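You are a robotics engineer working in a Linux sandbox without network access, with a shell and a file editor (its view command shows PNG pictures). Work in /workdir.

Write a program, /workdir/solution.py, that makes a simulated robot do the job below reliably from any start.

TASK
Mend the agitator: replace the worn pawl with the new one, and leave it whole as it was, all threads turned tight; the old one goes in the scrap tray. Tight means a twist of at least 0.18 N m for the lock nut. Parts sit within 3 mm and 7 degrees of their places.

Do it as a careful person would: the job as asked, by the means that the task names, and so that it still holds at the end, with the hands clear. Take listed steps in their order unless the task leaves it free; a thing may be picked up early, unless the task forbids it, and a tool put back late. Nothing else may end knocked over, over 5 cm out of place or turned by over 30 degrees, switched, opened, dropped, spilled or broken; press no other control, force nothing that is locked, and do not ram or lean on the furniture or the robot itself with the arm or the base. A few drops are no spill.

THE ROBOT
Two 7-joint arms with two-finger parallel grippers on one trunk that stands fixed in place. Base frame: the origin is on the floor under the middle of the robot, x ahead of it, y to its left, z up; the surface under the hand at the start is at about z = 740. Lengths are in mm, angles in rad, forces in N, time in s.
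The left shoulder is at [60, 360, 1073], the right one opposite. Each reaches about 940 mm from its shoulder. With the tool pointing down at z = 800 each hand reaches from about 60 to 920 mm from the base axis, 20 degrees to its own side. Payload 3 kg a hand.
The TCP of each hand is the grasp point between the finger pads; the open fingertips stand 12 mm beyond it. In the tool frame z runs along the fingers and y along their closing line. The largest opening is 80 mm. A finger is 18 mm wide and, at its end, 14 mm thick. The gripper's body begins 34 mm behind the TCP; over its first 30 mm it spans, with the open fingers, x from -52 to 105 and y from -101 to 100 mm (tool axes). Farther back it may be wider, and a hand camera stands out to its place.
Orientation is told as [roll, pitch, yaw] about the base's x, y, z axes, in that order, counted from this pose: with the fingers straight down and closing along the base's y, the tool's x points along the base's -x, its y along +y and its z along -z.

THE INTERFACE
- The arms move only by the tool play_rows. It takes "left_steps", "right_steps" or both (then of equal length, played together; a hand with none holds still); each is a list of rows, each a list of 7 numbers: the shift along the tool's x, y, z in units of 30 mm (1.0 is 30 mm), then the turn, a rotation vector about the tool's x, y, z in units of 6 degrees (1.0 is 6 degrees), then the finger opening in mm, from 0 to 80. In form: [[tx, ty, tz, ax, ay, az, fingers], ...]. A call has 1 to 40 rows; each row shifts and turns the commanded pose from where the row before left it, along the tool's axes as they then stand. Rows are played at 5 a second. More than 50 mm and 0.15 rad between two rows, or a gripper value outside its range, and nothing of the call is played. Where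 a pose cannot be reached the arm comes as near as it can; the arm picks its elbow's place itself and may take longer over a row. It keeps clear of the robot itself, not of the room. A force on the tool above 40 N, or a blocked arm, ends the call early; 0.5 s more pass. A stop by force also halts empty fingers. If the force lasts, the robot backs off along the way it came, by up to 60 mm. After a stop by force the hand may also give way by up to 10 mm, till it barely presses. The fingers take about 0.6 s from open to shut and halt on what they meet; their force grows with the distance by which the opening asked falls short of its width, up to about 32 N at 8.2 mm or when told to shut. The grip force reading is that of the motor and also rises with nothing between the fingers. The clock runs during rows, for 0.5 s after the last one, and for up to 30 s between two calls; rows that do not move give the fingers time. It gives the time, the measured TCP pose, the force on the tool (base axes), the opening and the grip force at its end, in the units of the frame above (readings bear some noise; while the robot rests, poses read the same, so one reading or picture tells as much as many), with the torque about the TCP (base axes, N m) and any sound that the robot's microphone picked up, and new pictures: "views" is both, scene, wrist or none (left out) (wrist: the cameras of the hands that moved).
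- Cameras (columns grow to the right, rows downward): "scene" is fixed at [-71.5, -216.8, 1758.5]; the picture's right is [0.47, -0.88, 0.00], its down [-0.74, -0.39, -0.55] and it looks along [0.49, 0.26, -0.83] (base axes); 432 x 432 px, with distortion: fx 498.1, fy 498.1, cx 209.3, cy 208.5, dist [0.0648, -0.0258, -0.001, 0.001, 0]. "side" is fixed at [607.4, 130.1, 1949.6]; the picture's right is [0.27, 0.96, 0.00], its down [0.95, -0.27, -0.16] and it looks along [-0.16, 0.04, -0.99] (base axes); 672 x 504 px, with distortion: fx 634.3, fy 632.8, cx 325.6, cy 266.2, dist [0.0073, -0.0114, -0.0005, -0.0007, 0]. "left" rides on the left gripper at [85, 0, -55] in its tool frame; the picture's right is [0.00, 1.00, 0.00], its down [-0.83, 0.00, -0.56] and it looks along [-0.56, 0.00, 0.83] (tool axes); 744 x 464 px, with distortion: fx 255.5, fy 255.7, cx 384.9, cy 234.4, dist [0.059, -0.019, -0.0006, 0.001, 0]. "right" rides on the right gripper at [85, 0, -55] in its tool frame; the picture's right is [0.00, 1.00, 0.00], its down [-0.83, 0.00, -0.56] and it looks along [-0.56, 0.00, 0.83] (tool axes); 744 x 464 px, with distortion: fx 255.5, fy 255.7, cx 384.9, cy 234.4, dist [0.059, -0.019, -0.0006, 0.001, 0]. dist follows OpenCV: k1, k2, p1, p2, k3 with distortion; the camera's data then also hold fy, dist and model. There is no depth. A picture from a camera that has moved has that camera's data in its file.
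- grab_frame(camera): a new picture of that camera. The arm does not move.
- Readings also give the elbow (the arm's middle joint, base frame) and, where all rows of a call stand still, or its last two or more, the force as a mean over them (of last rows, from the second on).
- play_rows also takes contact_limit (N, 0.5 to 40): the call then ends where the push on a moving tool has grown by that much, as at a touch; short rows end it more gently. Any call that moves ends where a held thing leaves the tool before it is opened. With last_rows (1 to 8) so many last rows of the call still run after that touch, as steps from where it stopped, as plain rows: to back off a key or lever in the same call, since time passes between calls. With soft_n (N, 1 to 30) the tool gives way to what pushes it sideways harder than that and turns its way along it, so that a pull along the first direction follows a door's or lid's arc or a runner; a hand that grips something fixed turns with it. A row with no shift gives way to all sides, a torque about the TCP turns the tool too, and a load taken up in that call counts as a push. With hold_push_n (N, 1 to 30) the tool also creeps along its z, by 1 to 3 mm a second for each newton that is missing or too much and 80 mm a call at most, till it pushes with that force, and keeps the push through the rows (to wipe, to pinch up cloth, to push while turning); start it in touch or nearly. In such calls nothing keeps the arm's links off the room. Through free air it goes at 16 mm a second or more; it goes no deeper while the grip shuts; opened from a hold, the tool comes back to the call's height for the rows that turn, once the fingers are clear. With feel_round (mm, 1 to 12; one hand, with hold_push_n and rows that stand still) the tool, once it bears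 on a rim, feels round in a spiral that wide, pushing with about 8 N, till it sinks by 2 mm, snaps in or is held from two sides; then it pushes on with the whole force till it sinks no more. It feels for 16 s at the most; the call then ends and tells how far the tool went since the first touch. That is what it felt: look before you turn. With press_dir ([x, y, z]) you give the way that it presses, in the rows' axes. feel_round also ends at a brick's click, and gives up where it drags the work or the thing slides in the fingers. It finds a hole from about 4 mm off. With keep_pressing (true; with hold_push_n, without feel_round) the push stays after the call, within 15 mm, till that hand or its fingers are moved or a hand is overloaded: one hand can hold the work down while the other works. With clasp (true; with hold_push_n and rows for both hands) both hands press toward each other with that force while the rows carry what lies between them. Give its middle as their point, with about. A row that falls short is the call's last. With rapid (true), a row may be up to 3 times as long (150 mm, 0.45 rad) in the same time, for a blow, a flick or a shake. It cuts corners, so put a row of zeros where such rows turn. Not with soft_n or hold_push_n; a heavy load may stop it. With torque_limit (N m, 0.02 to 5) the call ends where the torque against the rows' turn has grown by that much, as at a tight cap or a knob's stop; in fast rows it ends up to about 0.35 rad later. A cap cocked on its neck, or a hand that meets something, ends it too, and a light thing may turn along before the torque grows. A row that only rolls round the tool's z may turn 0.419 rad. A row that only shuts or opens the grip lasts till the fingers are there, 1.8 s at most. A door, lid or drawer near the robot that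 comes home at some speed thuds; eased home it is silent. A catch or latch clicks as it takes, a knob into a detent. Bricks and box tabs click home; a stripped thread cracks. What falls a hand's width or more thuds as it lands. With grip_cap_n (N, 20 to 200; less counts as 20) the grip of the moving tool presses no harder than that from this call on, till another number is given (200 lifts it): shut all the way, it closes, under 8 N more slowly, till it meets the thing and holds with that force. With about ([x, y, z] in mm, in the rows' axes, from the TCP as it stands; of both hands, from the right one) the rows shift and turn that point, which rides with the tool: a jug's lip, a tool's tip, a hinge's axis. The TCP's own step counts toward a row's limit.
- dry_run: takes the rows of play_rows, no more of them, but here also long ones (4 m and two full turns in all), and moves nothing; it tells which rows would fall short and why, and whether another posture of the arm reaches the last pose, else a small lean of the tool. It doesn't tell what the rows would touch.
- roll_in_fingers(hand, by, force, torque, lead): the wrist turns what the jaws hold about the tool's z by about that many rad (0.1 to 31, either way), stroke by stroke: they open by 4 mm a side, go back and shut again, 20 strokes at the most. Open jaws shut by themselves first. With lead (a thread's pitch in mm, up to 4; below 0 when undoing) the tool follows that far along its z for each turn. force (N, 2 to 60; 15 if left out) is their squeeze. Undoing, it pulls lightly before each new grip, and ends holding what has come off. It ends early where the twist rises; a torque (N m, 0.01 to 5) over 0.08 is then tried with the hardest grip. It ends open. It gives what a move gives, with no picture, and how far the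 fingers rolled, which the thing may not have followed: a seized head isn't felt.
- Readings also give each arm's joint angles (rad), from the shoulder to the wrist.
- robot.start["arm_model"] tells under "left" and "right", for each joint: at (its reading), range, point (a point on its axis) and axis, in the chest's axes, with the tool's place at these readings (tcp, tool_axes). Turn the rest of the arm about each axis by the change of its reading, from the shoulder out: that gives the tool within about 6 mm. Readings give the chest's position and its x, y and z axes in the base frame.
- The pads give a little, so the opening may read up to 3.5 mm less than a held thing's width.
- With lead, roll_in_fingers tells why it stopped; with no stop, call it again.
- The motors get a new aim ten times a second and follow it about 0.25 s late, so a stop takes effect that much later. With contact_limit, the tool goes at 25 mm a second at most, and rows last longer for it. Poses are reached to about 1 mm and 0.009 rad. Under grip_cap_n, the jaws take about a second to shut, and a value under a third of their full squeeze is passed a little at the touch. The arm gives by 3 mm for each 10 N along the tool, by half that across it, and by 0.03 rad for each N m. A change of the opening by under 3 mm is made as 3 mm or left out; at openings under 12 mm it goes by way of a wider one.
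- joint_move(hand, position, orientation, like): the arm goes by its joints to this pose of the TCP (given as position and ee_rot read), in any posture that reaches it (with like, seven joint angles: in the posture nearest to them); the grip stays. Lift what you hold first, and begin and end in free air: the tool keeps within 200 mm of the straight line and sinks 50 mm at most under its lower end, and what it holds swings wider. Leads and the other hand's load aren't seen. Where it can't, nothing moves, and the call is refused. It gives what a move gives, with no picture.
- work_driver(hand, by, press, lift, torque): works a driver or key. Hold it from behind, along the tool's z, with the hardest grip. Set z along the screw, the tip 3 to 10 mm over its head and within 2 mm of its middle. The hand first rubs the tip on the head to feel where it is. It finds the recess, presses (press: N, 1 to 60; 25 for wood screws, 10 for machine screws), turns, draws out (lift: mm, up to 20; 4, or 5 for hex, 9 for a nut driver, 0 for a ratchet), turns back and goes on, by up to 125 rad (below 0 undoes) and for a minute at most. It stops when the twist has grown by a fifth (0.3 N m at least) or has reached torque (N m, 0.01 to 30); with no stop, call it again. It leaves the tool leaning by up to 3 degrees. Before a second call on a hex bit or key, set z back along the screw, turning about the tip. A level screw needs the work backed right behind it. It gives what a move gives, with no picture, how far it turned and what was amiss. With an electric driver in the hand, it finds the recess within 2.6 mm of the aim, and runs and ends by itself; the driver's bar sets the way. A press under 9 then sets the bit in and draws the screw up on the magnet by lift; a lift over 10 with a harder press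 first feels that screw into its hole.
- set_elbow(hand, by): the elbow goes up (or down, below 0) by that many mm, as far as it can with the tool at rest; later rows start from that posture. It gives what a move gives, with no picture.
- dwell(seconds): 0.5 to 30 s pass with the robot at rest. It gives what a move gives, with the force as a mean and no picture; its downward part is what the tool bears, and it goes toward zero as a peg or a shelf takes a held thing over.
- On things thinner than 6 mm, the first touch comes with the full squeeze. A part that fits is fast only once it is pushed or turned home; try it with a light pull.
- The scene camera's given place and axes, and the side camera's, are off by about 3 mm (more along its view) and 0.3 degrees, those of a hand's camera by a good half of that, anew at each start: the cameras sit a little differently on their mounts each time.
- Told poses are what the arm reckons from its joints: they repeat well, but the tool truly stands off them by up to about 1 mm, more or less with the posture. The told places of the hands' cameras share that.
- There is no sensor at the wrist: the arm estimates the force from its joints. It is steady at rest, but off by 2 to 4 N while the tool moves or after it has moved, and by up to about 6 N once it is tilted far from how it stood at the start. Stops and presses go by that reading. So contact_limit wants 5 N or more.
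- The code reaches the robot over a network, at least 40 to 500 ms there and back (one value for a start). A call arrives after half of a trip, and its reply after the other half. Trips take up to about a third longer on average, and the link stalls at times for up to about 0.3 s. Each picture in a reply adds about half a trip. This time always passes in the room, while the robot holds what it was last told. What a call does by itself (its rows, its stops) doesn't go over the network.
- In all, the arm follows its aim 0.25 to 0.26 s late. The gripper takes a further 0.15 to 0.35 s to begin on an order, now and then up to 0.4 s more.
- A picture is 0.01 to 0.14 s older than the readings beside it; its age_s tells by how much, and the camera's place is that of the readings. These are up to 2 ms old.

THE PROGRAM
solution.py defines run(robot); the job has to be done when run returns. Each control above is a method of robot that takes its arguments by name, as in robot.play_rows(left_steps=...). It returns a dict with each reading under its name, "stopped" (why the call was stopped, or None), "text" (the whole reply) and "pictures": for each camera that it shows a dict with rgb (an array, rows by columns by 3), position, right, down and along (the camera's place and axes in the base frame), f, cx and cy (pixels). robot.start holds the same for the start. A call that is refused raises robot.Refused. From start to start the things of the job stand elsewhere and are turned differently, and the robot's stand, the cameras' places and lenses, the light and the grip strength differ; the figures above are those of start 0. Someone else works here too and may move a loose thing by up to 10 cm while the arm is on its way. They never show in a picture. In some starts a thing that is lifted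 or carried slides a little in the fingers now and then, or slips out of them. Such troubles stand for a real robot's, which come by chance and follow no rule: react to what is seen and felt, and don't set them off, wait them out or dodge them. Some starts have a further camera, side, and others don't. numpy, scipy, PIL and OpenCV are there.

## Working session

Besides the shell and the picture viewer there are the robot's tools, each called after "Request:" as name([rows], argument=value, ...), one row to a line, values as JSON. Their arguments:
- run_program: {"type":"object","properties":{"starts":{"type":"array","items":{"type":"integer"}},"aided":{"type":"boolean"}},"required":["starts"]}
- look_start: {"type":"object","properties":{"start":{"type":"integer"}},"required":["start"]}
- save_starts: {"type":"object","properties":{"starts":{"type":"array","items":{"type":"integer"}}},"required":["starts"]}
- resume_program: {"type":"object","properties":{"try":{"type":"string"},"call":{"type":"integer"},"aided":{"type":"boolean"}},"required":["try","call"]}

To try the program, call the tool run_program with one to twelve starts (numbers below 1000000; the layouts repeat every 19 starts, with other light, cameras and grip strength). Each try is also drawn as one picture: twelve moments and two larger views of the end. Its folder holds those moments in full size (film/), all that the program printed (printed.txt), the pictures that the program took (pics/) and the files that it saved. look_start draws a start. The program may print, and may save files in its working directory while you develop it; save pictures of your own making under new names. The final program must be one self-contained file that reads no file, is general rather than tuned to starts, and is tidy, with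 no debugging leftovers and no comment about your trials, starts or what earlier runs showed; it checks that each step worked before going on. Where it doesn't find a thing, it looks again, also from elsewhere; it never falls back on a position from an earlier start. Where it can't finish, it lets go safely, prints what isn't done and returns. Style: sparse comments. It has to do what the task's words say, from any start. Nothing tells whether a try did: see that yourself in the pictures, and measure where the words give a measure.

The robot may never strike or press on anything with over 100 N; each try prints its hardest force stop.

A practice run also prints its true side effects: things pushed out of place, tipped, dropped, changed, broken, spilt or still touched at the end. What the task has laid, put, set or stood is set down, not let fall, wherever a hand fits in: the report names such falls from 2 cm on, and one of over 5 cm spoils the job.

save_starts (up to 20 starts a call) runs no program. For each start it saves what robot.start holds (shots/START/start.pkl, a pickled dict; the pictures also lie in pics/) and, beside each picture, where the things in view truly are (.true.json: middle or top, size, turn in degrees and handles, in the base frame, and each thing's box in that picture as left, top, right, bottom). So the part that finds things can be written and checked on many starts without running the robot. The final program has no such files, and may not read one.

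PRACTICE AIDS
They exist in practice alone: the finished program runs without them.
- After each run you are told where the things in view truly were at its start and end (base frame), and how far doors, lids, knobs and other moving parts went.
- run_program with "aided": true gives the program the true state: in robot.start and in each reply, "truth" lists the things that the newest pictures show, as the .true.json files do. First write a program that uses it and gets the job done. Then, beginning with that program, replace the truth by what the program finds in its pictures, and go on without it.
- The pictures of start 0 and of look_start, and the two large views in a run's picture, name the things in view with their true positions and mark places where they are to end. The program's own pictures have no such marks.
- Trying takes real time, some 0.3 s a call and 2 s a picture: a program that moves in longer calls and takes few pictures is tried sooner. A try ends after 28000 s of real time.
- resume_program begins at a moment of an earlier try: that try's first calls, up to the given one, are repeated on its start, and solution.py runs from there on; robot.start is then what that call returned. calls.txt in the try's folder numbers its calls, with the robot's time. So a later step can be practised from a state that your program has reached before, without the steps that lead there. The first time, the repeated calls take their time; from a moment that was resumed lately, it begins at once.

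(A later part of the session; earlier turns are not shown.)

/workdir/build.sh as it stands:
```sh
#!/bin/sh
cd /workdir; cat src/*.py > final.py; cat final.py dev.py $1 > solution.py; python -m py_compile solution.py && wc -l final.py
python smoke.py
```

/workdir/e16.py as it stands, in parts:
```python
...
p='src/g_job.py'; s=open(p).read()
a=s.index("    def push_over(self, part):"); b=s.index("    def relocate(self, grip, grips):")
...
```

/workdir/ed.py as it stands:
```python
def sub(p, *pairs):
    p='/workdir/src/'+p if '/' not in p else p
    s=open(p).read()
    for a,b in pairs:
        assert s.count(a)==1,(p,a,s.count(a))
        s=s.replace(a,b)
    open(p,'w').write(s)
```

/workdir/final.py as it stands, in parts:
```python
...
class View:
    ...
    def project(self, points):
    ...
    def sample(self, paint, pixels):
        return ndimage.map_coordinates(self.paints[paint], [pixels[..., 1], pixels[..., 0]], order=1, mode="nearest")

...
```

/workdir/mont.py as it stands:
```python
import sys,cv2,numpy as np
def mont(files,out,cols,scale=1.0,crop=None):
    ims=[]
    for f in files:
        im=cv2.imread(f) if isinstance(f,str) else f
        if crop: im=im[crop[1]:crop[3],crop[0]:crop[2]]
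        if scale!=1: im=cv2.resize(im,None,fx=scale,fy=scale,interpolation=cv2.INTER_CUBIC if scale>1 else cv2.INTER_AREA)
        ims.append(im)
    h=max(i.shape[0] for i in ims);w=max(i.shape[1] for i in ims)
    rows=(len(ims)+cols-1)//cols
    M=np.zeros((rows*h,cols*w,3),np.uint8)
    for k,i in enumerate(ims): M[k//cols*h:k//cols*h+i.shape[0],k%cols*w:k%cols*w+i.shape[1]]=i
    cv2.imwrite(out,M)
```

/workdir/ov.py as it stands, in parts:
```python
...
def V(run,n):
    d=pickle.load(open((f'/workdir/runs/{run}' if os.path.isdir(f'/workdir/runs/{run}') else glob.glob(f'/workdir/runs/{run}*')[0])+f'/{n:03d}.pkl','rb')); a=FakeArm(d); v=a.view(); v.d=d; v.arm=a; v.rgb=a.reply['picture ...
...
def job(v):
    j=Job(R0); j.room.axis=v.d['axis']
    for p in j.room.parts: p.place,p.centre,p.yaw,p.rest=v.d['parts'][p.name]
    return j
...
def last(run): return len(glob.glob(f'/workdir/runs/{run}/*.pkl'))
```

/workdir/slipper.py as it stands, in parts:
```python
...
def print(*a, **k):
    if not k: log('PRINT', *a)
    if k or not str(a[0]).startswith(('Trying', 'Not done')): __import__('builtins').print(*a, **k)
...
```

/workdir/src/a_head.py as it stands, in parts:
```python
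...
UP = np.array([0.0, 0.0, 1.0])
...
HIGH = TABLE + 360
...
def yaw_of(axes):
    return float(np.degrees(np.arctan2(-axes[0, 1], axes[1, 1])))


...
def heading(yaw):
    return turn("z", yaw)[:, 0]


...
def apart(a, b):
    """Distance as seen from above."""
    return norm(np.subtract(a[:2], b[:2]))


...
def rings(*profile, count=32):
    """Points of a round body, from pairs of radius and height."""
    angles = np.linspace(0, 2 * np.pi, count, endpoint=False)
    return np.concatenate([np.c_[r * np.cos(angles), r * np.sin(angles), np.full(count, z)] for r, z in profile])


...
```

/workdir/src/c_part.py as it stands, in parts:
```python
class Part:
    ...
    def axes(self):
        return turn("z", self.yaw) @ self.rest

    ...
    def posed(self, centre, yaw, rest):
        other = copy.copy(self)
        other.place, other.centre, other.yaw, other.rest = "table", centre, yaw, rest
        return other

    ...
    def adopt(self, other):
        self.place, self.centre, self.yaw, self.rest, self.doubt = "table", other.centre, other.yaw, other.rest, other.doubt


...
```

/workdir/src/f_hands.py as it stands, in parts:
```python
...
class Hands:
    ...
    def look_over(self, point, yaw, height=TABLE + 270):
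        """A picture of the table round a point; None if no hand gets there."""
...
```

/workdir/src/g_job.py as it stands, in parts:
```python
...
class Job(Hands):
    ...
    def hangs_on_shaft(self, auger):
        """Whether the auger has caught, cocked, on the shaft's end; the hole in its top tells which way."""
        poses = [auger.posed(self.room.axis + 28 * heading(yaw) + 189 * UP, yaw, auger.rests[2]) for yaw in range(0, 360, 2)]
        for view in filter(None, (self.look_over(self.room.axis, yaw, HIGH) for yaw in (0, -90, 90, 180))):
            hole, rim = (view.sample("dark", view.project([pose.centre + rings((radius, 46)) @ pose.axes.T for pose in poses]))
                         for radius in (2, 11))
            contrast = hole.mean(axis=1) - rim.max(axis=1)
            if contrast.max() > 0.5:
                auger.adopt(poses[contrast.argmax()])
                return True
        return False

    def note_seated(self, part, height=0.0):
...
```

```bash
cd /workdir && sed -n 331,640p src/g_job.py
```

```text
    def take(self, part, grips):
        """Get a part into one of the wanted grips, standing it up or moving it first if need be."""
        for _ in range(16):
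            self.locate(part)
            seated = part.place == "seat"
            if seated:
                grip = wanted = self.best_grip(grips(part))
            else:
                wanted = self.best_grip(grips(part), 8, 0.15) if not part.tumbled or part == self.worn else None
                grip = wanted or self.best_grip(self.righting_grips(part)) or self.best_grip(self.plain_grips(part, self.arms))
            if grip is None:
                if seated or not (self.make_room(part) or self.nudge(part)):
                    break
                continue
            try:
                if not self.inspect(grip):
                    continue
                if not self.close_on(grip):
                    self.miss(part)
                    continue
            except Unreachable:
                continue
            if seated:
                self.lift_off(grip)
            if wanted:
                return grip
            self.relocate(grip, grips)
        raise Failed(f"the {part.name} could not be gripped")

    def make_room(self, part):
        """Stand a neighbour that hems the part in elsewhere; False if there is none to move."""
        grips = partial(self.plain_grips, arms=self.arms)
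        for other in self.stack:
            if (other != part and other.place == "table" and apart(other.centre, part.centre) < other.radius + part.radius + 45
                    and self.best_grip(grips(other))):
                grip = self.take(other, grips)
                self.put_on_table(grip.arm, grip.yaw, grip.lean, 3 * other.centre - 2 * part.centre)
                return True
        return False

    def nudge(self, part):
        """Push a part that no grip fits toward free space, toppling it if it stands on its head; False if there is no room."""
        low = max(-28, TABLE + 15 - part.top[2])
        stroke, opening, sides = [(-part.radius - 22, low), (15, low)], 0.0, (0, 180)
        if part == self.auger and part.tilt > 179:
            # With its rim between the fingers, a pad drags it up and over.
            stroke, opening, sides = [(-36, 0), (-24, -4), (-2, 15), (42, 25)], 40.0, (90, -90)
        ways = []
        for yaw in range(-180, 180, 30):
            pushed = part.posed(part.centre + 75 * heading(yaw), yaw, part.rest)
            space = min(self.room.clearance(pushed.body(), [part]), self.room.to_edge(pushed.centre) - 100, 80)
            path = [part.top + along * heading(yaw) + up * UP for along, up in stroke]
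            for arm, side, lean in product(self.arms, sides, (0, -15, 15)):
                axes = hand_pose(yaw + side, lean)
                room, ease = self.rate(arm, [path[0], path[-1]], axes, hand_points(opening), [part])
                if room > 10 and ease > 0.1 and space > -20:
                    ways.append((space + 60 * min(ease, 0.5) - abs(lean), arm, path, axes))
        if not ways:
            return False
        _, arm, (start, *via, end), axes = max(ways, key=lambda way: way[0])
        with suppress(Unreachable):
            arm.opening = opening
            self.travel(arm, start + 70 * UP, axes, [start, end])
            arm.go(start, step=8)
            arm.move(end, step=4, via=[(point, axes) for point in via], contact_limit=10)
            arm.move(arm.aim + 70 * UP, step=15)
        part.lose()
        return True

    def relocate(self, grip, grips):
        """Stand the held part, tipped up if the grip is for that, where it can be taken as wanted."""
        part, yaw, near = grip.part, grip.yaw, grip.part.centre
        if part.upright or part == self.worn:
            side = part.seat.arm.sign if part != self.worn else -1
            near = self.room.axis + [-20, 230 * side, 0]
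            yaw += yaw_of(part.seat.axes) + 180 - part.yaw if part == self.new else 0
        self.put_on_table(grip.arm, yaw, grip.lean if grip.tip_to is None else grip.tip_to, near,
                          lambda laid: self.best_grip(self.righting_grips(laid) or grips(laid), 12, 0.2))

    def lift_off(self, grip):
        """Draw the gripped part slowly off its seat."""
        arm, part = grip.arm, grip.part
        part.seat = part.seat or Seat(part.centre, part.yaw, arm, grip.axes)
        if part == self.nut:
            self.unscrew(arm)
        start = arm.aim
        arm.go(start + 20 * UP, step=2)
        if part in self.stack:
            arm.go(at(start, max(start[2] + 30, SHAFT_TOP + 20 - (arm.load_points() @ arm.axes[2]).min())), step=8)
        else:
            arm.go(arm.aim + 32 * heading(part.yaw), step=8)

    def unscrew(self, arm):
        depth = arm.load_offset[2]
        for stroke in range(7):
            if "come off" in arm.roll(by=-20, force=30, lead=-1.25, **({} if stroke else {"torque": 1.0})):
                break
        else:
            self.note_seated(self.nut)
            arm.fingers(55)
            raise Misplaced("the lock nut does not come off")
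        arm.fingers(0)
        self.nut.centre, arm.aim_axes = arm.position + depth * arm.axes[:, 2], arm.axes
        if abs(arm.width - arm.load_width) > 3:
            raise Dropped(arm, self.nut)
        self.hold(arm, self.nut)

    def take_off(self, part):
        if part.place == "seat":
            grip = self.take(part, self.round_grips)
            self.put_on_table(grip.arm, grip.yaw, grip.lean, self.room.axis + [-40, 200, 0],
                              lambda laid: self.best_grip(self.round_grips(laid), 12, 0.2))

    # The pawls

    def find_worn(self):
        arm, axis = self.left, self.room.axis
        for yaw in (0, -45, 45):
            with suppress(Unreachable):
                self.travel(arm, at(axis + 60 * heading(yaw), TABLE + 250), hand_pose(yaw))
            view = self.look(arm)
            pixels = view.project(axis + rings((PAWL_CIRCLE, 127), count=360))
            orange, brown = (ndimage.uniform_filter1d(view.sample(paint, pixels), 45, mode="wrap") for paint in ("orange", "brown"))
            sound = np.array([np.roll(orange, -quarter) for quarter in (90, 180, 270)])
            pocket = int(np.argmax(sound.sum(axis=0) - orange))
            if np.median(sound[:, pocket]) > max(0.5, 2 * orange[pocket]) and brown[pocket] > 0.2:
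                self.worn.yaw = float(pocket)
                self.worn.centre = at(axis + PAWL_CIRCLE * heading(pocket), self.worn.level)
                return
        raise Failed("no worn pawl is to be seen in the carrier")

    def scrap_worn(self):
        pawl = self.worn
        arms = [arm for arm in self.arms if arm.chain.solve(self.tray.top + 100 * UP, hand_pose(0, -20))[1] > 0.1]

        def grips(part):
            if part.place == "seat":
                return [self.pocket_grip(arm, part, 0 if arm in arms else 0.7) for arm in self.arms]
            return self.plain_grips(part, arms or self.arms)

        for _ in range(3):
            self.locate(pawl)
            if pawl.place == "tray":
                return
            grip = self.take(pawl, grips)
            if self.lay_in_tray(grip.arm):
                return
            arms = [self.other(grip.arm)]
            self.relocate(grip, grips)
        raise Failed("the scrap tray could not be reached")

    def tray_pose(self, arm):
        yaws = sorted(range(-180, 180, 20), key=lambda yaw: abs(wrap(yaw - self.tray.yaw - 90, 180)) + 0.4 * abs(yaw))
        leans = sorted((0, -20, 20), key=lambda lean: abs(lean - lean_of(arm.axes)))
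        poses = (hand_pose(yaw, lean) for least_ease in (0.3, 0.1) for lean in leans for yaw in yaws
                 if self.can_stand(arm, self.tray.centre, hand_pose(yaw, lean), TRAY_FLOOR, [self.tray], 10, least_ease))
        return next(poses, None)

    def lay_in_tray(self, arm):
        """Set the worn pawl down in the tray; False if this arm can't."""
        for _ in range(6):
            axes, spot = self.tray_pose(arm), self.tray.centre
            if axes is None:
                break
            target = self.standing_pose(arm, spot, axes, TRAY_FLOOR)
            with suppress(Unreachable):
                self.travel(arm, target + 42 * UP, axes, [target, target + 130 * UP])
                view = self.look(arm)
                floor = view.project(at(spot, TRAY_FLOOR) + rings((28, 0)))
                if np.sum(view.shows(floor) & (view.sample("red", floor) < 0.4)) > 0.35 * view.shows(floor).sum():
                    arm.go(target + 130 * UP)
                    self.look(arm)
                    continue
                self.set_down(arm, spot, axes, TRAY_FLOOR)
                self.worn.place = "tray"
                arm.move(target + 110 * UP)
                if not self.in_tray(self.look(arm)):
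                    self.worn.lose()
                    raise Misplaced("the worn pawl is not in the tray")
                return True
        return False

    def fit_new(self):
        seat = self.new.seat = self.worn.seat
        grip = self.take(self.new, lambda pawl: [self.pocket_grip(seat.arm, pawl)])
        self.let_go(grip, self.insert(grip.arm, 18, 1.5, 32 * heading(seat.yaw)))

    # Building up

    def insert(self, arm, height, slack, aside=0.0):
        """Lower the load from a height onto its seat, feeling for the way in where it sticks.

        slack is how early a touch may come, since a part can slide down in the fingers.
        """
        part, axes = arm.load, arm.load.seat.axes
        target = part.seat.centre - axes @ arm.load_offset
        depth = target[2] + part.perch
        self.travel(arm, target + aside + (height + 8) * UP, axes, [target])
        for _ in range(3):
            arm.go(target + (height + 5) * UP, axes, step=8)
            arm.settle(target + height * UP, axes)
            for _ in range(3):
                gap = arm.lower(at(arm.aim, depth), axes)
                if gap < slack:
                    return True
                held = "two sides" in arm.press_down(10, feel_round=4)
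                left = arm.position[2] - depth
                if left < slack + 5 * held:
                    return True
                if left > gap - 1.5:
                    break
            arm.go(at(arm.aim, target[2] + height), step=5)
        raise Misplaced(f"the {part.name} does not go into its place")

    def press_cap(self, arm):
        """Push the cap home; True once it has snapped."""
        touch = arm.position
        for newtons in (22, 30):
            if "snap" not in arm.sounds:
                arm.press_down(newtons, rows=10)
        if "snap" not in arm.sounds:
            arm.move(arm.aim + 8 * UP, step=3)
            arm.move(at(arm.aim, touch[2] - 16), step=1.5, contact_limit=36)
        return "snap" in arm.sounds

    def screw_on(self, arm):
        """Turn the nut down; True once it is tight."""
        return any("twist" in arm.roll(by=25, force=20, lead=1.25, torque=0.3) for _ in range(7))

    def put_back(self, part):
        grip = self.take(part, self.round_grips)
        height = SHAFT_TOP + 14 - (part.level - part.half_height)
        if part == self.cap:
            grip.arm.sounds = ""
            fast = self.insert(grip.arm, height, 2.5) and self.press_cap(grip.arm)
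        elif part == self.nut:
            fast = self.insert(grip.arm, height, 6) and self.screw_on(grip.arm)
        else:
            fast = self.insert(grip.arm, height, 10)
        self.let_go(grip, fast)

    def let_go(self, grip, fast):
        """Release a fitted part, draw back and see that it sits."""
        arm, part = grip.arm, grip.part
        arm.fingers(grip.opening)
        self.note_seated(part)
        grip.yaw, views = yaw_of(arm.axes), []
        for position in grip.lookouts()[::-1]:
            arm.move(position, grip.axes, step=15)
            views.insert(0, self.look(arm))
        if part in (self.auger, self.retainer):
            return
        if not (self.measure(part, views, 3) and fast and part.centre[2] < part.seat.centre[2] + 2.2):
            raise Misplaced(f"the {part.name} does not sit fast in its place")

    def withdraw(self):
        """Stand whatever is held on the table and take both hands away."""
        for arm in self.arms:
            with suppress(Failed):
                self.unload(arm)
            if arm.load:
                with suppress(Dropped):
                    arm.lower(at(arm.aim, TABLE + 15), arm.aim_axes, step=5)
            arm.fingers(min(80, arm.width + 12))
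        for arm in self.arms:
            self.go_home(arm)


def run(robot):
    job = Job(robot)
    steps = list(job.steps())
    try:
        while steps:
            job.carry_out(steps[0][1])
            steps.pop(0)
    except (Failed, robot.Refused) as reason:
        print(f"Stopped: {reason}.")
        print("Not done: " + "; ".join(name for name, _ in steps) + ".")
    else:
        print("The agitator is mended.")
    try:
        job.withdraw()
    except (Failed, robot.Refused) as reason:
        print(f"The hands are not clear: {reason}.")
```

```bash
cd /workdir && cat > e23.py <<'EOF'
from ed import sub
sub('g_job.py',
('''        for view in filter(None, (self.look_over(self.room.axis, yaw, HIGH) for yaw in (0, -90, 90, 180))):
''','''        best, clearest = None, 0.8
        for view in filter(None, (self.look_over(self.room.axis, yaw, HIGH) for yaw in (0, -90, 90, 180))):
'''),
('''            if contrast.max() > 0.5:
                auger.adopt(poses[contrast.argmax()])
                return True
        return False
''','''            if contrast.max() > clearest:
                best, clearest = poses[contrast.argmax()], contrast.max()
        if best is not None:
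            auger.adopt(best)
        return best is not None
'''))
EOF
python e23.py && cat slipper.py && cat dev.py | head -120 && echo "CHANCE={'cap':.4,'lock nut':.4,'auger':.4,'retainer':.4,'worn pawl':.5,'new pawl':.5}; SEED=5" > plan.py; ./build.sh "slipper.py plan.py"
```

```text
RNG, SLIPPED = [None], {}
_hold = Hands.hold
def hold(s, arm, part):
    _hold(s, arm, part)
    rng = RNG[0]; arm.held_at, arm.held_from = NOW[0], arm.position.copy()
    arm.slip_in = rng.uniform(1, 11) if rng.random() < CHANCE.get(part.name, 0) * 0.5 ** SLIPPED.get(part.name, 0) else None
Hands.hold = hold
_play = Arm.play
def play(s, rows, **o):
    if s.load and s.slip_in is not None and not o and any(any(r[:6]) for r in rows):
        k = max(0, int((s.slip_in - (NOW[0] - s.held_at)) / 0.2))
        risen = s.position[2] - s.held_from[2] + sum((s.axes @ r[:3])[2] * 30 for r in rows[:k])
        if k < len(rows) and (risen > 12 or apart(s.position, s.held_from) > 30):
            part, s.load, s.slip_in = s.load, None, None
            SLIPPED[part.name] = SLIPPED.get(part.name, 0) + 1
            s.opening = min(80.0, s.load_width + 10)
            _play(s, rows[:k] + [r[:6] + [s.opening] for r in (rows[k:] + [s.still()] * 4)[:4]][:40 - k])
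            part.centre = s.position + s.axes @ s.load_offset
            s.resync()
            log(f'TOSS {part.name} h={(part.centre - JOB[0].room.axis).round()} t={NOW[0]:.0f}')
            raise Dropped(s, part)
    return _play(s, rows, **o)
Arm.play = play
_take = Job.take
def take(s, part, grips):
    grip = _take(s, part, grips); t = TRUTH.get(NAMES[part.name])
    if part.name in SLIPPED and t: log(f'TAKEN {part.name} ttilt {t[2]} yawerr {wrap(part.yaw - t[1]):.0f} t={NOW[0]:.0f}')
    return grip
Job.take = take
def print(*a, **k):
    if not k: log('PRINT', *a)
    if k or not str(a[0]).startswith(('Trying', 'Not done')): __import__('builtins').print(*a, **k)
_run2 = run
def run(robot):
    RNG[0] = np.random.default_rng(int(abs(robot.start['left_position'][0] * 1000 + robot.start['right_position'][1] * 10)) + SEED)
    _run2(robot)


# ---- development logging ----
import pickle, traceback, time, os
np.set_printoptions(suppress=True, precision=1, linewidth=220)
LOG = open('log.txt', 'w')
def log(*a): print(*a, file=LOG, flush=True)
TRUTH, COUNT, JOB, NOW = {}, [0], [None], [0]
NAMES = {'cap': 'softener cap', 'lock nut': 'lock nut', 'auger': 'agitator auger', 'retainer': 'pawl retainer', 'worn pawl': 'worn pawl', 'new pawl': 'new pawl', 'scrap tray': 'scrap tray'}
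def extra(r): return ' | '.join(l for l in r['text'].split('\n') if l and not l.startswith(('left_', 'right_', 'chest', 't:', 'left joints', 'right joints', 'head pan', 'taken')))
def note(r):
    for t in r.get('truth') or []:
        if 'centre' not in t or t['name'] == 'ratchet pawl': continue
        k = (t['centre'], t['yaw'], t['tilt'])
        if TRUTH.get(t['name']) != k: log('      truth', t['name'], *k)
        TRUTH[t['name']] = k
class Spy:
    def __init__(s, robot): s.r = robot; s.start = robot.start; s.Refused = robot.Refused; s.n = 0
    def __getattr__(s, name):
        def call(**kw):
            s.n += 1
            r = getattr(s.r, name)(**kw)
            side = kw.get('hand') or ('left' if 'left_steps' in kw else 'right')
            opts = {k: v for k, v in kw.items() if k not in ('left_steps', 'right_steps', 'hand', 'like', 'position', 'orientation', 'press_dir')}
            if name == 'dry_run':
                if 'fall short' in r['text']: log(f'  #{s.n} DRY', r['text'][:160])
            elif f'{side}_position' in r:
                NOW[0] = r['t']; R = Rotation.from_euler('xyz', r[f'{side}_ee_rot']).as_matrix() @ TOOL_DOWN
                log(f'  #{s.n} {r["t"]:.0f}s {side[0]} {name[:4]} {np.array(r[side+"_position"])} y{yaw_of(R):.0f} l{lean_of(R):.0f} w{r[side+"_gripper_width"]} F{np.array(r[side+"_force"])} q{np.array(r[side+"_joint angles"])}', opts or '', extra(r)[:230])
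            if r.get('pictures'): note(r)
            return r
        return call
_look = Arm.look
def look(s):
    v = _look(s); COUNT[0] += 1; pic = dict(s.reply['pictures'][s.side]); pic['png'] = cv2.imencode('.png', pic.pop('rgb'))[1]
    v.number = COUNT[0]
    load = s.load and dict(name=s.load.name, offset=s.load_offset, axes=s.load_axes)
    parts = {p.name: (p.place, p.centre, p.yaw, p.rest) for p in JOB[0].room.parts}
    pickle.dump(dict(pic=pic, side=s.side, p=s.position, R=s.axes, w=s.width, mount=s.mount, table=s.table_colour, truth=dict(TRUTH), load=load, parts=parts, axis=JOB[0].room.axis), open(f'{COUNT[0]:03d}.pkl', 'wb'))
    m = ''
    if s.load and NAMES[s.load.name] in TRUTH:
        t = TRUTH[NAMES[s.load.name]]; m = f'inhand err {s.axes.T @ (np.array(t[0]) - s.position) - s.load_offset} tilt {t[2]}'
    log(f'    pic {COUNT[0]}', m)
    return v
Arm.look = look
_fit = fit_outline
LAST = [None]
def fit_outline(*a, **k):
    LAST[0] = _fit(*a, **k); return LAST[0]
def wrapm(cls, name, show):
    f = getattr(cls, name)
    def g(s, *a, **k):
        t = time.process_time()
        try: r = f(s, *a, **k)
        except Exception as e:
            log('!!', name, type(e).__name__, e); raise
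        m = show(s, a, r)
        if m is not None: log(f'* {name}', m, f'({time.process_time()-t:.1f}cpu)')
        return r
    setattr(cls, name, g)
def versus(p):
    t = TRUTH.get(NAMES[p.name])
    return f'{p.name} {p.place} {p.centre} yaw {p.yaw:.0f}' + (f' ERR {p.centre - t[0]} {wrap(p.yaw - t[1]):.0f}' if t and p.centre is not None else '')
def tilt(p): return np.degrees(np.arccos(p.rest[2, 2]))
def versus(p):
    t = TRUTH.get(NAMES[p.name])
    return f'{p.name} {p.place} {p.centre} yaw {p.yaw:.0f} tilt {tilt(p):.0f}' + (f' ERR {p.centre - t[0]} {wrap(p.yaw - t[1]):.0f} ttilt {t[2]}' if t and p.centre is not None else '')
wrapm(Job, 'measure', lambda s, a, r: f'pics {[getattr(v,"number",0) for v in a[1]]} match {LAST[0][1]:.2f} ' + versus(a[0]))
wrapm(Job, 'find_teeth', lambda s, a, r: f'{s.new.examined} pic {a[0].number} ' + versus(s.new))
wrapm(Job, 'shows_socket', lambda s, a, r: f'{r} pic {a[0].number} ' + versus(s.cap))
wrapm(Job, 'examine', lambda s, a, r: f'{a[0].examined} tumbled {a[0].tumbled} pic {COUNT[0]} ' + versus(a[0]))
wrapm(Job, 'inspect', lambda s, a, r: f'{r} {a[0].arm.side} yaw {a[0].yaw:.0f} lean {a[0].lean} ' + versus(a[0].part))
wrapm(Job, 'close_on', lambda s, a, r: f'{r} {a[0].arm.load_offset}')
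wrapm(Job, 'in_tray', lambda s, a, r: f'{r} pic {COUNT[0]}')
for n in ('survey', 'find_worn', 'scrap_worn', 'fit_new', 'take_off', 'put_back', 'withdraw', 'search', 'relocate', 'nudge', 'put_on_table', 'insert', 'recover', 'miss', 'lay_in_tray', 'press_cap', 'screw_on'):
    wrapm(Job, n, lambda s, a, r: f'DONE {r if isinstance(r, (bool, np.bool_)) else ""} {[x.name for x in a if isinstance(x, Part)]} t={NOW[0]}')
wrapm(Job, 'travel', lambda s, a, r: None)
wrapm(Arm, 'swing', lambda s, a, r: None if r else f'REFUSED {a[0]}')
_track = Part.track
def track(s, *a):
    old = s.centre; _track(s, *a)
    if s.centre is not old and (old is None or apart(old, s.centre) > 6): log('* track', versus(s))
Part.track = track
_init = Job.__init__
def init(s, robot):
    JOB[0] = s; note(robot.start); _init(s, robot); log('mounts', s.left.mount, s.right.mount, s.left.calibrated, s.right.calibrated)
Job.__init__ = init
_run = run
def run(robot):
    try: _run(Spy(robot))
    except Exception:
        log(traceback.format_exc()); print('CRASH', traceback.format_exc()[-400:])
1745 final.py
smoke ok, first call joint_move
```

Request:
run_program(starts=[1,3,9,11,102,103,104,105,106,107,108,109], aided=true)

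```text
start 1: the program ran to its end; ended at 1131 s after 550 calls; force stops 0; side effects: ag pawl worn was dropped, not set down; picture: runs/037_start1/film.png
truly, at the start (base frame, mm): new pawl middle [565.0, -59.0, 748.0], turned 7.0 degrees; agitator auger middle [660.0, 160.0, 883.0], turned -90.0 degrees; softener cap middle [660.0, 160.0, 952.0], turned -90.0 degrees; scrap tray top [861.0, -110.0, 744.0], turned -67.0 degrees
truly, at the end (base frame, mm): new pawl middle [565.0, -59.0, 748.0], turned 7.0 degrees; ratchet pawl middle [660.0, 134.0, 858.0], turned -90.0 degrees; ratchet pawl middle [686.0, 160.0, 858.0], turned 0.0 degrees; ratchet pawl middle [660.0, 186.0, 858.0], turned 90.0 degrees; pawl retainer middle [541.0, 450.0, 750.0], turned -61.0 degrees; agitator auger middle [596.0, 680.0, 784.0], turned 142.0 degrees; lock nut middle [540.0, 360.0, 748.0], turned -121.0 degrees; softener cap middle [616.0, 824.0, 770.0], turned -154.0 degrees; worn pawl middle [427.0, 276.0, 746.0], turned 39.0 degrees; scrap tray top [861.0, -110.0, 744.0], turned -67.0 degrees
Stopped: the worn pawl could not be found.

start 3: the program ran to its end; ended at 415 s after 137 calls; force stops 0; side effects: none; picture: runs/037_start3/film.png
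truly, at the start (base frame, mm): new pawl middle [575.0, 1.0, 748.0], turned 112.0 degrees; agitator auger middle [560.0, 160.0, 883.0], turned -90.0 degrees; softener cap middle [560.0, 160.0, 952.0], turned -90.0 degrees; scrap tray top [503.0, -96.0, 744.0], turned -84.0 degrees; scrap tray middle [503.0, -96.0, 754.0], turned -84.0 degrees
truly, at the end (base frame, mm): new pawl middle [575.0, 1.0, 748.0], turned 112.0 degrees; ratchet pawl middle [560.0, 134.0, 858.0], turned -90.0 degrees; ratchet pawl middle [586.0, 160.0, 858.0], turned 0.0 degrees; pawl retainer middle [560.0, 160.0, 877.0], turned -101.0 degrees; agitator auger middle [562.0, 188.0, 929.0], turned -91.0 degrees; lock nut middle [511.0, 510.0, 748.0], turned -120.0 degrees; softener cap middle [466.0, 343.0, 770.0], turned -88.0 degrees; scrap tray top [503.0, -96.0, 744.0], turned -84.0 degrees
Stopped: the retainer could not be gripped.

start 9: the program ran to its end; ended at 469 s after 144 calls; force stops 0; side effects: none; picture: runs/037_start9/film.png
truly, at the start (base frame, mm): new pawl middle [525.0, -64.0, 748.0], turned 104.0 degrees; agitator auger middle [610.0, 160.0, 883.0], turned -90.0 degrees; softener cap middle [610.0, 160.0, 952.0], turned -90.0 degrees; scrap tray top [684.0, -19.0, 744.0], turned -180.0 degrees; agitator base middle [610.0, 160.0, 847.0], turned -90.0 degrees; scrap tray middle [684.0, -19.0, 754.0], turned -180.0 degrees
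truly, at the end (base frame, mm): new pawl middle [525.0, -64.0, 748.0], turned 104.0 degrees; ratchet pawl middle [610.0, 134.0, 858.0], turned -90.0 degrees; ratchet pawl middle [636.0, 160.0, 858.0], turned 0.0 degrees; pawl retainer middle [610.0, 159.0, 877.0], turned -100.0 degrees; agitator auger middle [604.0, 187.0, 929.0], turned -91.0 degrees; lock nut middle [659.0, 360.0, 748.0], turned -62.0 degrees; softener cap middle [570.0, 389.0, 770.0], turned -90.0 degrees; worn pawl middle [584.0, 160.0, 858.0], turned 180.0 degrees; scrap tray top [684.0, -19.0, 744.0], turned -180.0 degrees
Stopped: the retainer could not be gripped.

start 11: the program ran to its end; ended at 1240 s after 537 calls; force stops 0; side effects: none; picture: runs/037_start11/film.png
truly, at the start (base frame, mm): new pawl middle [461.0, -107.0, 748.0], turned -176.0 degrees; agitator auger middle [610.0, 210.0, 883.0], turned -90.0 degrees; softener cap middle [610.0, 210.0, 952.0], turned -90.0 degrees; scrap tray top [725.0, -8.0, 744.0], turned -167.0 degrees; scrap tray middle [725.0, -8.0, 754.0], turned -167.0 degrees
truly, at the end (base frame, mm): new pawl middle [584.0, 211.0, 858.0], turned 179.0 degrees; agitator auger middle [611.0, 211.0, 883.0], turned 68.0 degrees; softener cap middle [610.0, 210.0, 952.0], turned -90.0 degrees; worn pawl middle [727.0, -11.0, 752.0], turned -80.0 degrees; scrap tray top [725.0, -8.0, 744.0], turned -167.0 degrees
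The agitator is mended.

start 102: the program ran to its end; ended at 1759 s after 840 calls; force stops 0; side effects: none; picture: runs/037_start102/film.png
truly, at the start (base frame, mm): new pawl middle [593.0, -22.0, 748.0], turned -7.0 degrees; agitator auger middle [660.0, 310.0, 883.0], turned -90.0 degrees; softener cap middle [660.0, 310.0, 952.0], turned -90.0 degrees; scrap tray top [727.0, 94.0, 744.0], turned -60.0 degrees
truly, at the end (base frame, mm): 
Stopped: the lock nut could not be found.

start 103: the program ran to its end; ended at 1397 s after 590 calls; force stops 0; side effects: none; picture: runs/037_start103/film.png
truly, at the start (base frame, mm): new pawl middle [820.0, 2.0, 748.0], turned -148.0 degrees; agitator auger middle [760.0, 210.0, 883.0], turned -90.0 degrees; softener cap middle [760.0, 210.0, 952.0], turned -90.0 degrees; scrap tray top [706.0, -110.0, 744.0], turned -147.0 degrees
truly, at the end (base frame, mm): new pawl middle [734.0, 210.0, 858.0], turned -179.0 degrees; agitator auger middle [759.0, 211.0, 883.0], turned -89.0 degrees; softener cap middle [760.0, 210.0, 952.0], turned -97.0 degrees; worn pawl middle [706.0, -112.0, 752.0], turned 120.0 degrees; scrap tray top [706.0, -110.0, 744.0], turned -147.0 degrees
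The agitator is mended.

start 104: the program ran to its end; ended at 1234 s after 704 calls; force stops 0; side effects: none; picture: runs/037_start104/film.png
truly, at the start (base frame, mm): new pawl middle [525.0, -64.0, 748.0], turned 104.0 degrees; agitator auger middle [610.0, 160.0, 883.0], turned -90.0 degrees; softener cap middle [610.0, 160.0, 952.0], turned -90.0 degrees; scrap tray top [684.0, -19.0, 744.0], turned -180.0 degrees; scrap tray middle [684.0, -19.0, 754.0], turned -180.0 degrees
truly, at the end (base frame, mm): new pawl middle [525.0, -64.0, 748.0], turned 104.0 degrees; ratchet pawl middle [610.0, 134.0, 858.0], turned -90.0 degrees; ratchet pawl middle [636.0, 160.0, 858.0], turned 0.0 degrees; ratchet pawl middle [610.0, 186.0, 858.0], turned 90.0 degrees; pawl retainer middle [610.0, 160.0, 877.0], turned -90.0 degrees; agitator auger middle [678.0, 287.0, 789.0], turned 180.0 degrees; lock nut middle [511.0, 479.0, 748.0], turned -122.0 degrees; softener cap middle [559.0, 444.0, 770.0], turned -61.0 degrees; worn pawl middle [584.0, 160.0, 858.0], turned 180.0 degrees; scrap tray top [684.0, -19.0, 744.0], turned -180.0 degrees
Stopped: the auger could not be found.

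start 105: the program ran to its end; ended at 1270 s after 617 calls; force stops 0; side effects: none; picture: runs/037_start105/film.png
truly, at the start (base frame, mm): new pawl middle [573.0, -141.0, 748.0], turned -61.0 degrees; agitator auger middle [760.0, 110.0, 883.0], turned -90.0 degrees; softener cap middle [760.0, 110.0, 952.0], turned -90.0 degrees; scrap tray top [823.0, -106.0, 744.0], turned 166.0 degrees
truly, at the end (base frame, mm): new pawl middle [734.0, 110.0, 858.0], turned 179.0 degrees; agitator auger middle [760.0, 111.0, 883.0], turned -90.0 degrees; softener cap middle [775.0, 116.0, 955.0], turned -88.0 degrees; worn pawl middle [822.0, -112.0, 752.0], turned -100.0 degrees; scrap tray top [823.0, -106.0, 744.0], turned 166.0 degrees
Stopped: the cap could not be found.

start 106: the program ran to its end; ended at 1014 s after 439 calls; force stops 0; side effects: none; picture: runs/037_start106/film.png
truly, at the start (base frame, mm): new pawl middle [461.0, -107.0, 748.0], turned -176.0 degrees; agitator auger middle [610.0, 210.0, 883.0], turned -90.0 degrees; softener cap middle [610.0, 210.0, 952.0], turned -90.0 degrees; scrap tray top [725.0, -8.0, 744.0], turned -167.0 degrees
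truly, at the end (base frame, mm): new pawl middle [583.0, 211.0, 858.0], turned 180.0 degrees; agitator auger middle [610.0, 210.0, 883.0], turned -90.0 degrees; softener cap middle [610.0, 210.0, 952.0], turned -90.0 degrees; worn pawl middle [725.0, -11.0, 752.0], turned -80.0 degrees; scrap tray top [726.0, -8.0, 744.0], turned -167.0 degrees
The agitator is mended.

start 107: the program ran to its end; ended at 868 s after 355 calls; force stops 0; side effects: none; picture: runs/037_start107/film.png
truly, at the start (base frame, mm): new pawl middle [400.0, 72.0, 748.0], turned -169.0 degrees; agitator auger middle [560.0, 110.0, 883.0], turned -90.0 degrees; softener cap middle [560.0, 110.0, 952.0], turned -90.0 degrees; scrap tray top [561.0, -195.0, 744.0], turned -99.0 degrees; agitator base middle [560.0, 110.0, 847.0], turned -90.0 degrees
truly, at the end (base frame, mm): new pawl middle [534.0, 110.0, 858.0], turned -180.0 degrees; agitator auger middle [560.0, 109.0, 883.0], turned -91.0 degrees; softener cap middle [560.0, 110.0, 952.0], turned -89.0 degrees; worn pawl middle [560.0, -194.0, 752.0], turned 180.0 degrees; scrap tray top [562.0, -195.0, 744.0], turned -99.0 degrees
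The agitator is mended.

start 108: the program ran to its end; ended at 1249 s after 503 calls; force stops 0; side effects: none; picture: runs/037_start108/film.png
truly, at the start (base frame, mm): new pawl middle [672.0, -68.0, 748.0], turned 157.0 degrees; agitator auger middle [660.0, 260.0, 883.0], turned -90.0 degrees; softener cap middle [660.0, 260.0, 952.0], turned -90.0 degrees; scrap tray top [609.0, 76.0, 744.0], turned -169.0 degrees
truly, at the end (base frame, mm): new pawl middle [634.0, 260.0, 858.0], turned 180.0 degrees; agitator auger middle [660.0, 261.0, 883.0], turned 66.0 degrees; softener cap middle [660.0, 260.0, 952.0], turned -90.0 degrees; worn pawl middle [610.0, 73.0, 752.0], turned -80.0 degrees; scrap tray top [609.0, 76.0, 744.0], turned -169.0 degrees
The agitator is mended.

start 109: the program ran to its end; ended at 462 s after 160 calls; force stops 0; side effects: none; picture: runs/037_start109/film.png
truly, at the start (base frame, mm): new pawl middle [400.0, 110.0, 748.0], turned 127.0 degrees; agitator auger middle [560.0, 110.0, 883.0], turned -90.0 degrees; softener cap middle [560.0, 110.0, 952.0], turned -90.0 degrees; scrap tray top [493.0, -198.0, 744.0], turned -52.0 degrees; leaflet middle [851.0, 367.0, 873.0], turned -97.0 degrees
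truly, at the end (base frame, mm): new pawl middle [400.0, 110.0, 748.0], turned 127.0 degrees; ratchet pawl middle [560.0, 84.0, 858.0], turned -90.0 degrees; ratchet pawl middle [586.0, 110.0, 858.0], turned 0.0 degrees; pawl retainer middle [560.0, 110.0, 877.0], turned -81.0 degrees; agitator auger middle [564.0, 138.0, 929.0], turned -82.0 degrees; lock nut middle [540.0, 449.0, 748.0], turned -121.0 degrees; softener cap middle [549.0, 331.0, 770.0], turned -90.0 degrees; worn pawl middle [534.0, 110.0, 858.0], turned 180.0 degrees; scrap tray top [493.0, -198.0, 744.0], turned -52.0 degrees
Stopped: the retainer could not be gripped.
```

```bash
cd /workdir && for s in 3 9 109; do echo == $s; grep -n -A60 'TOSS auger' runs/037_start$s/log.txt | grep -v '^[0-9]*-  #' | cut -c1-190 | head -32; done
```

```text
== 3
100:TOSS auger h=[ -9.  95. 274.] t=283
101-!! travel Dropped the auger slipped out of the fingers
102-!! put_on_table Dropped the auger slipped out of the fingers
103-!! take_off Dropped the auger slipped out of the fingers
104-PRINT Trying again: the auger slipped out of the fingers.
110-      truth agitator auger [562.0, 188.0, 929.0] -91.0 39
111-    pic 14 
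112-* track cap table [465.5 342.8 770.3] yaw 0 tilt 0 ERR [-0.5 -0.2  0.3] 88 ttilt 0
115-    pic 15 
118-    pic 16 
121-    pic 17 
125-      truth pawl retainer [560.0, 160.0, 877.0] -101.0 0
126-      truth worn pawl [534.0, 160.0, 858.0] 180.0 0
127-    pic 18 
134-    pic 19 
140-    pic 20 
148-    pic 21 
151-    pic 22 
157-    pic 23 
160-    pic 24 
== 9
108:TOSS auger h=[-16.  95. 275.] t=314
109-!! travel Dropped the auger slipped out of the fingers
110-!! put_on_table Dropped the auger slipped out of the fingers
111-!! take_off Dropped the auger slipped out of the fingers
112-PRINT Trying again: the auger slipped out of the fingers.
118-      truth agitator auger [604.0, 187.0, 929.0] -91.0 41
119-    pic 14 
122-    pic 15 
125-    pic 16 
128-    pic 17 
134-      truth pawl retainer [610.0, 159.0, 877.0] -100.0 0
135-      truth worn pawl [584.0, 160.0, 858.0] 180.0 0
136-    pic 18 
143-    pic 19 
149-    pic 20 
155-    pic 21 
158-    pic 22 
164-    pic 23 
167-    pic 24 
== 109
128:TOSS auger h=[-17.  96. 275.] t=310
129-!! travel Dropped the auger slipped out of the fingers
130-!! put_on_table Dropped the auger slipped out of the fingers
131-!! take_off Dropped the auger slipped out of the fingers
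132-PRINT Trying again: the auger slipped out of the fingers.
138-      truth agitator auger [564.0, 138.0, 929.0] -82.0 41
139-    pic 17 
142-    pic 18 
148-    pic 19 
154-    pic 20 
160-      truth pawl retainer [560.0, 110.0, 877.0] -81.0 0
161-      truth worn pawl [534.0, 110.0, 858.0] 180.0 0
162-    pic 21 
169-    pic 22 
175-    pic 23 
183-    pic 24 
186-    pic 25 
```

```bash
cd /workdir && python drops.py 037 2>&1 | tail -50; cat why.sh; cat ov.py
```

```text
037_start1 
   L109 auger [0,1,266] -> [0,1,143] t0: notfound OK 
   L207 auger [-19,119,292] -> [-64,520,44] t120: MISS@39 120 
   L338 worn pawl [-62,2,233] -> [-233,116,6] t90: notfound nogrip nogrip notfound notfound nogrip nogrip notfound Stopped: the worn pawl could not be found.
037_start102 
   L226 new pawl [-87,-234,46] -> [-71,-304,8] t0: 0 
   L280 new pawl [-91,-207,45] -> [-81,-294,8] t0: 0 > OK 
   L486 NAT lock nut [-52,86,208] -> ?: MISS@61 MISS@69 MISS@82 MISS@95 MISS@102 notfound notfound MISS@128 MISS@133 MISS@146 MISS@159 notfound notfound Stopped: the lock nut could not be found.
037_start103 
   L73 lock nut [-43,91,218] -> [-126,235,8] t0: 0 
   L147 retainer [0,2,199] -> [0,-1,137] t0: notfound OK 
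   L216 retainer [-33,91,228] -> [-150,257,14] t140: 140 > 
   L361 new pawl [-191,2,339] -> [-184,38,6] t90: 90 > 90 > 0 OK > 
   L675 lock nut [0,0,242] -> [0,0,204] t0: MISS@99 notfound OK
037_start104 
   L39 cap [1,1,245] -> [0,1,213] t0: notfound OK 
   L171 auger [-19,220,205] -> [66,127,49] t114: notfound nogrip nogrip MISS@59 MISS@73 notfound MISS@102 notfound nogrip nogrip MISS@135 notfound Stopped: the auger could not be found.
037_start105 
   L387 cap [0,0,275] -> [15,6,215] t20: MISS@60 MISS@72 notfound notfound MISS@106 MISS@118 notfound notfound Stopped: the cap could not be found.
037_start106 
   L130 retainer [-1,2,255] -> [0,1,137] t0: MISS@20 MISS@31 MISS@37 notfound OK >
037_start107 
   L99 auger [0,1,258] -> ?: notfound OK
037_start108 
   L44 cap [-31,220,84] -> [-51,232,30] t0: 0 
   L98 lock nut [60,220,54] -> [60,219,8] t0: MISS@17 0 
   L283 new pawl [-61,-1,159] -> [-175,-9,6] t90: 90 > 180 > 90 > 0 OK 
   L554 auger [19,97,313] -> [80,245,46] t0: ?@74 0 OK 
   L644 lock nut [70,231,49] -> [101,176,8] t0: 0 > OK
037_start109 
   L49 cap [-20,220,84] -> [-11,221,30] t0: 0 
   L127 auger [-17,97,315] -> [4,28,189] t41: notfound Stopped: the retainer could not be gripped.
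037_start11 
   L133 retainer [0,2,208] -> [0,0,137] t0: MISS@27 notfound OK > 
   L456 auger [-9,292,162] -> [-10,369,46] t0: ?@66 0 OK 
   L549 lock nut [-42,129,194] -> [-237,107,8] t180: 180 > 90 > 0 OK
037_start3 
   L99 auger [-9,96,316] -> [2,28,189] t39: notfound Stopped: the retainer could not be gripped.
037_start9 
   L107 auger [-17,95,315] -> [-6,27,189] t41: notfound Stopped: the retainer could not be gripped.
#!/bin/sh
# why.sh run start [before] [after] [match number]
f=$(ls -d /workdir/runs/$1_start$2)/log.txt
n=$(grep -n '^!!' $f | sed -n "${5:-1}p" | cut -d: -f1)
sed -n "$((n-${3:-8})),$((n+${4:-0}))p" $f | sed 's/; the commanded pose.*//; s/the force on the tool changed by as much as was asked/TOUCH/; s/  */ /g' | cut -c1-${W:-250}
import pickle,os,glob,sys
exec(open('/workdir/final.py').read())
from mont import mont
np.set_printoptions(precision=2,suppress=True,linewidth=200)
class FakeArm(Arm):
    def __init__(s,d):
        s.side=d['side']; s.position=d['p']; s.axes=d['R']; s.width=d['w']; s.mount=d['mount']; s.table_colour=d['table']; s.calibrated=True; s.load=None
        pic=dict(d['pic']); pic['rgb']=cv2.imdecode(pic['png'],1); s.reply={'pictures':{s.side:pic}}
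def V(run,n):
    d=pickle.load(open((f'/workdir/runs/{run}' if os.path.isdir(f'/workdir/runs/{run}') else glob.glob(f'/workdir/runs/{run}*')[0])+f'/{n:03d}.pkl','rb')); a=FakeArm(d); v=a.view(); v.d=d; v.arm=a; v.rgb=a.reply['pictures'][a.side]['rgb']; return v
class R0: start=pickle.load(open('/workdir/shots/0/start.pkl','rb'))
def job(v):
    j=Job(R0); j.room.axis=v.d['axis']
    for p in j.room.parts: p.place,p.centre,p.yaw,p.rest=v.d['parts'][p.name]
    return j
def draw(v,bodies,half=60,s=3,c=None,gamma=.7):
    im=v.rgb[:,:,::-1].copy(); im=(255*(im/255)**gamma).astype(np.uint8)
    im=cv2.resize(im,None,fx=s,fy=s,interpolation=cv2.INTER_CUBIC)
    for b in bodies: cv2.polylines(im,[(((v.silhouette(b)+.5)*s-.5)*8).round().astype(np.int32)],True,(255,0,255),1,cv2.LINE_AA,3)
    u,w=(v.project(np.concatenate(bodies).mean(0) if c is None else c)*s).astype(int); im=cv2.copyMakeBorder(im,half*s,half*s,half*s,half*s,0)
    return im[w:w+2*half*s,u:u+2*half*s]
def sheet(run,ns,out='v/a.png',cols=3,scale=.6):
    ims=[]
    for n in ns:
        im=V(run,n).rgb[:,:,::-1].copy(); cv2.putText(im,str(n),(6,26),0,.9,(0,255,255),2); ims.append(im)
    mont(ims,out,cols,scale)
def replay(run, n, start=None):
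    """Job with the room as after picture n."""
    if start is not None: R0.start=pickle.load(open(f'/workdir/shots/{start}/start.pkl','rb'))
    v=V(run,n); j=job(v)
    for k in range(1,n+1):
        w=V(run,k)
        for p in j.room.parts: p.place,p.centre,p.yaw,p.rest=w.d['parts'][p.name]
        if w.d['axis'] is None:
            for p in j.room.parts: p.place,p.centre,p.yaw,p.rest=V(run,8).d['parts'][p.name]
        w.hide(j.room.axis + rings((112, 14), (58, 150), (20, SHAFT_TOP - TABLE))); j.room.mark(w)
    for a in j.arms: j.room.mark(a.first_view)
    return j
def roommap(j,out='v/a.png'):
    im=np.dstack([j.room.bare*255,j.room.explained*128,(j.room.from_tall<0)*255]).astype(np.uint8)[::-1,::-1]
    cv2.imwrite(out,cv2.resize(im,None,fx=4,fy=4,interpolation=cv2.INTER_NEAREST))
def why(j,g):
    arm=g.arm; pts=hand_points(g.opening); out=[]
    for pos in [g.position]+g.lookouts():
        q,e=arm.chain.solve(pos,g.axes)
        fr=''
        if q is not None:
            b=arm.chain.forearm(q); gaps=np.array([np.maximum(d,b[:,2]-t) for d,t in j.room.obstacles(b)])-FOREARM; k=np.unravel_index(gaps.argmin(),gaps.shape); fr=f'fore {gaps.min():.0f}(o{k[0]} b{k[1]})'
        P=pos+pts@g.axes.T; gaps=np.array([np.maximum(d,P[:,2]-t) for d,t in j.room.obstacles(P,[g.part],g.part.place!="seat")]); k=np.unravel_index(gaps.argmin(),gaps.shape)
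        out.append(f'hand {gaps.min():.0f}(o{k[0]} {pts[k[1]].round()}) ease {e:.2f} {fr}')
    print(arm.side,round(g.yaw),g.lean,' | '.join(out))
def last(run): return len(glob.glob(f'/workdir/runs/{run}/*.pkl'))
```

```bash
cd /workdir && sed -n '160,330p' runs/037_start3/log.txt | grep -v '^  #' | cut -c1-170 | head -50; cat > t.py <<'EOF'
from ov import *
for run in ('037_start3','037_start9','037_start109'):
    for n in range(14,last(run)+1):
        v=V(run,n); j=job(v); a=j.auger
        poses=[a.posed(j.room.axis + 28 * heading(yaw) + 189 * UP, yaw, a.rests[2]) for yaw in range(0, 360, 2)]
        hole, rim = (v.sample("dark", v.project([p.centre + rings((r, 46)) @ p.axes.T for p in poses])) for r in (2, 11))
        c=hole.mean(1)-rim.max(1)
        if apart(v.d['p'],j.room.axis)<150: print(run,n,(v.d['p']-j.room.axis).round(),round(yaw_of(v.d['R'])),round(c.max(),2),2*c.argmax())
EOF
python t.py
```

```text
    pic 24 
* search DONE False ['auger'] t=375.1 (1.7cpu)
    pic 25 
    pic 26 
    pic 27 
    pic 28 
* recover DONE  [] t=408.7 (2.3cpu)
* take_off DONE  ['auger'] t=408.7 (0.0cpu)
!! take_off Failed the retainer could not be gripped
PRINT Stopped: the retainer could not be gripped.
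PRINT Not done: take off the retainer; find the worn pawl; put the worn pawl in the scrap tray; fit the new pawl; refit the retainer; refit the auger; refit the lock nut;
* withdraw DONE  [] t=415.2 (0.0cpu)
037_start3 14 [ -9.  95. 270.] 0 1.3 92
037_start3 15 [ -9.  95. 270.] -90 1.23 92
037_start3 16 [ -9.  95. 270.] 90 0.64 92
037_start3 25 [ -1.  -1. 361.] 0 0.81 92
037_start3 26 [ -1.  -1. 361.] -90 1.23 92
037_start3 27 [ -1.  -0. 360.] 90 -0.02 208
037_start3 28 [ -1.  -0. 361.] 180 0.9 90
037_start9 14 [-17.  95. 270.] 0 1.47 104
037_start9 15 [-17.  95. 270.] -90 1.56 104
037_start9 16 [-16.  95. 270.] 90 0.78 104
037_start9 25 [ -1.  -1. 362.] 0 1.18 104
037_start9 26 [ -0.  -1. 362.] -90 1.53 104
037_start9 27 [ -0.  -1. 362.] 90 0.07 104
037_start9 28 [ -0.   2. 360.] -180 0.8 104
037_start109 15 [ 67.   0. 240.] 0 0.0 286
037_start109 16 [ -0.   0. 221.] 0 0.15 104
037_start109 17 [-17.  96. 270.] 0 1.27 82
037_start109 18 [-17.  96. 270.] -89 1.55 82
037_start109 19 [-17.  95. 269.] 90 0.64 80
037_start109 28 [ -1.  -1. 360.] 0 1.05 80
037_start109 29 [ -0.   0. 360.] -90 1.53 80
037_start109 30 [  1.  -0. 358.] 90 0.29 80
037_start109 31 [ -1.   1. 358.] 180 0.8 82
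```

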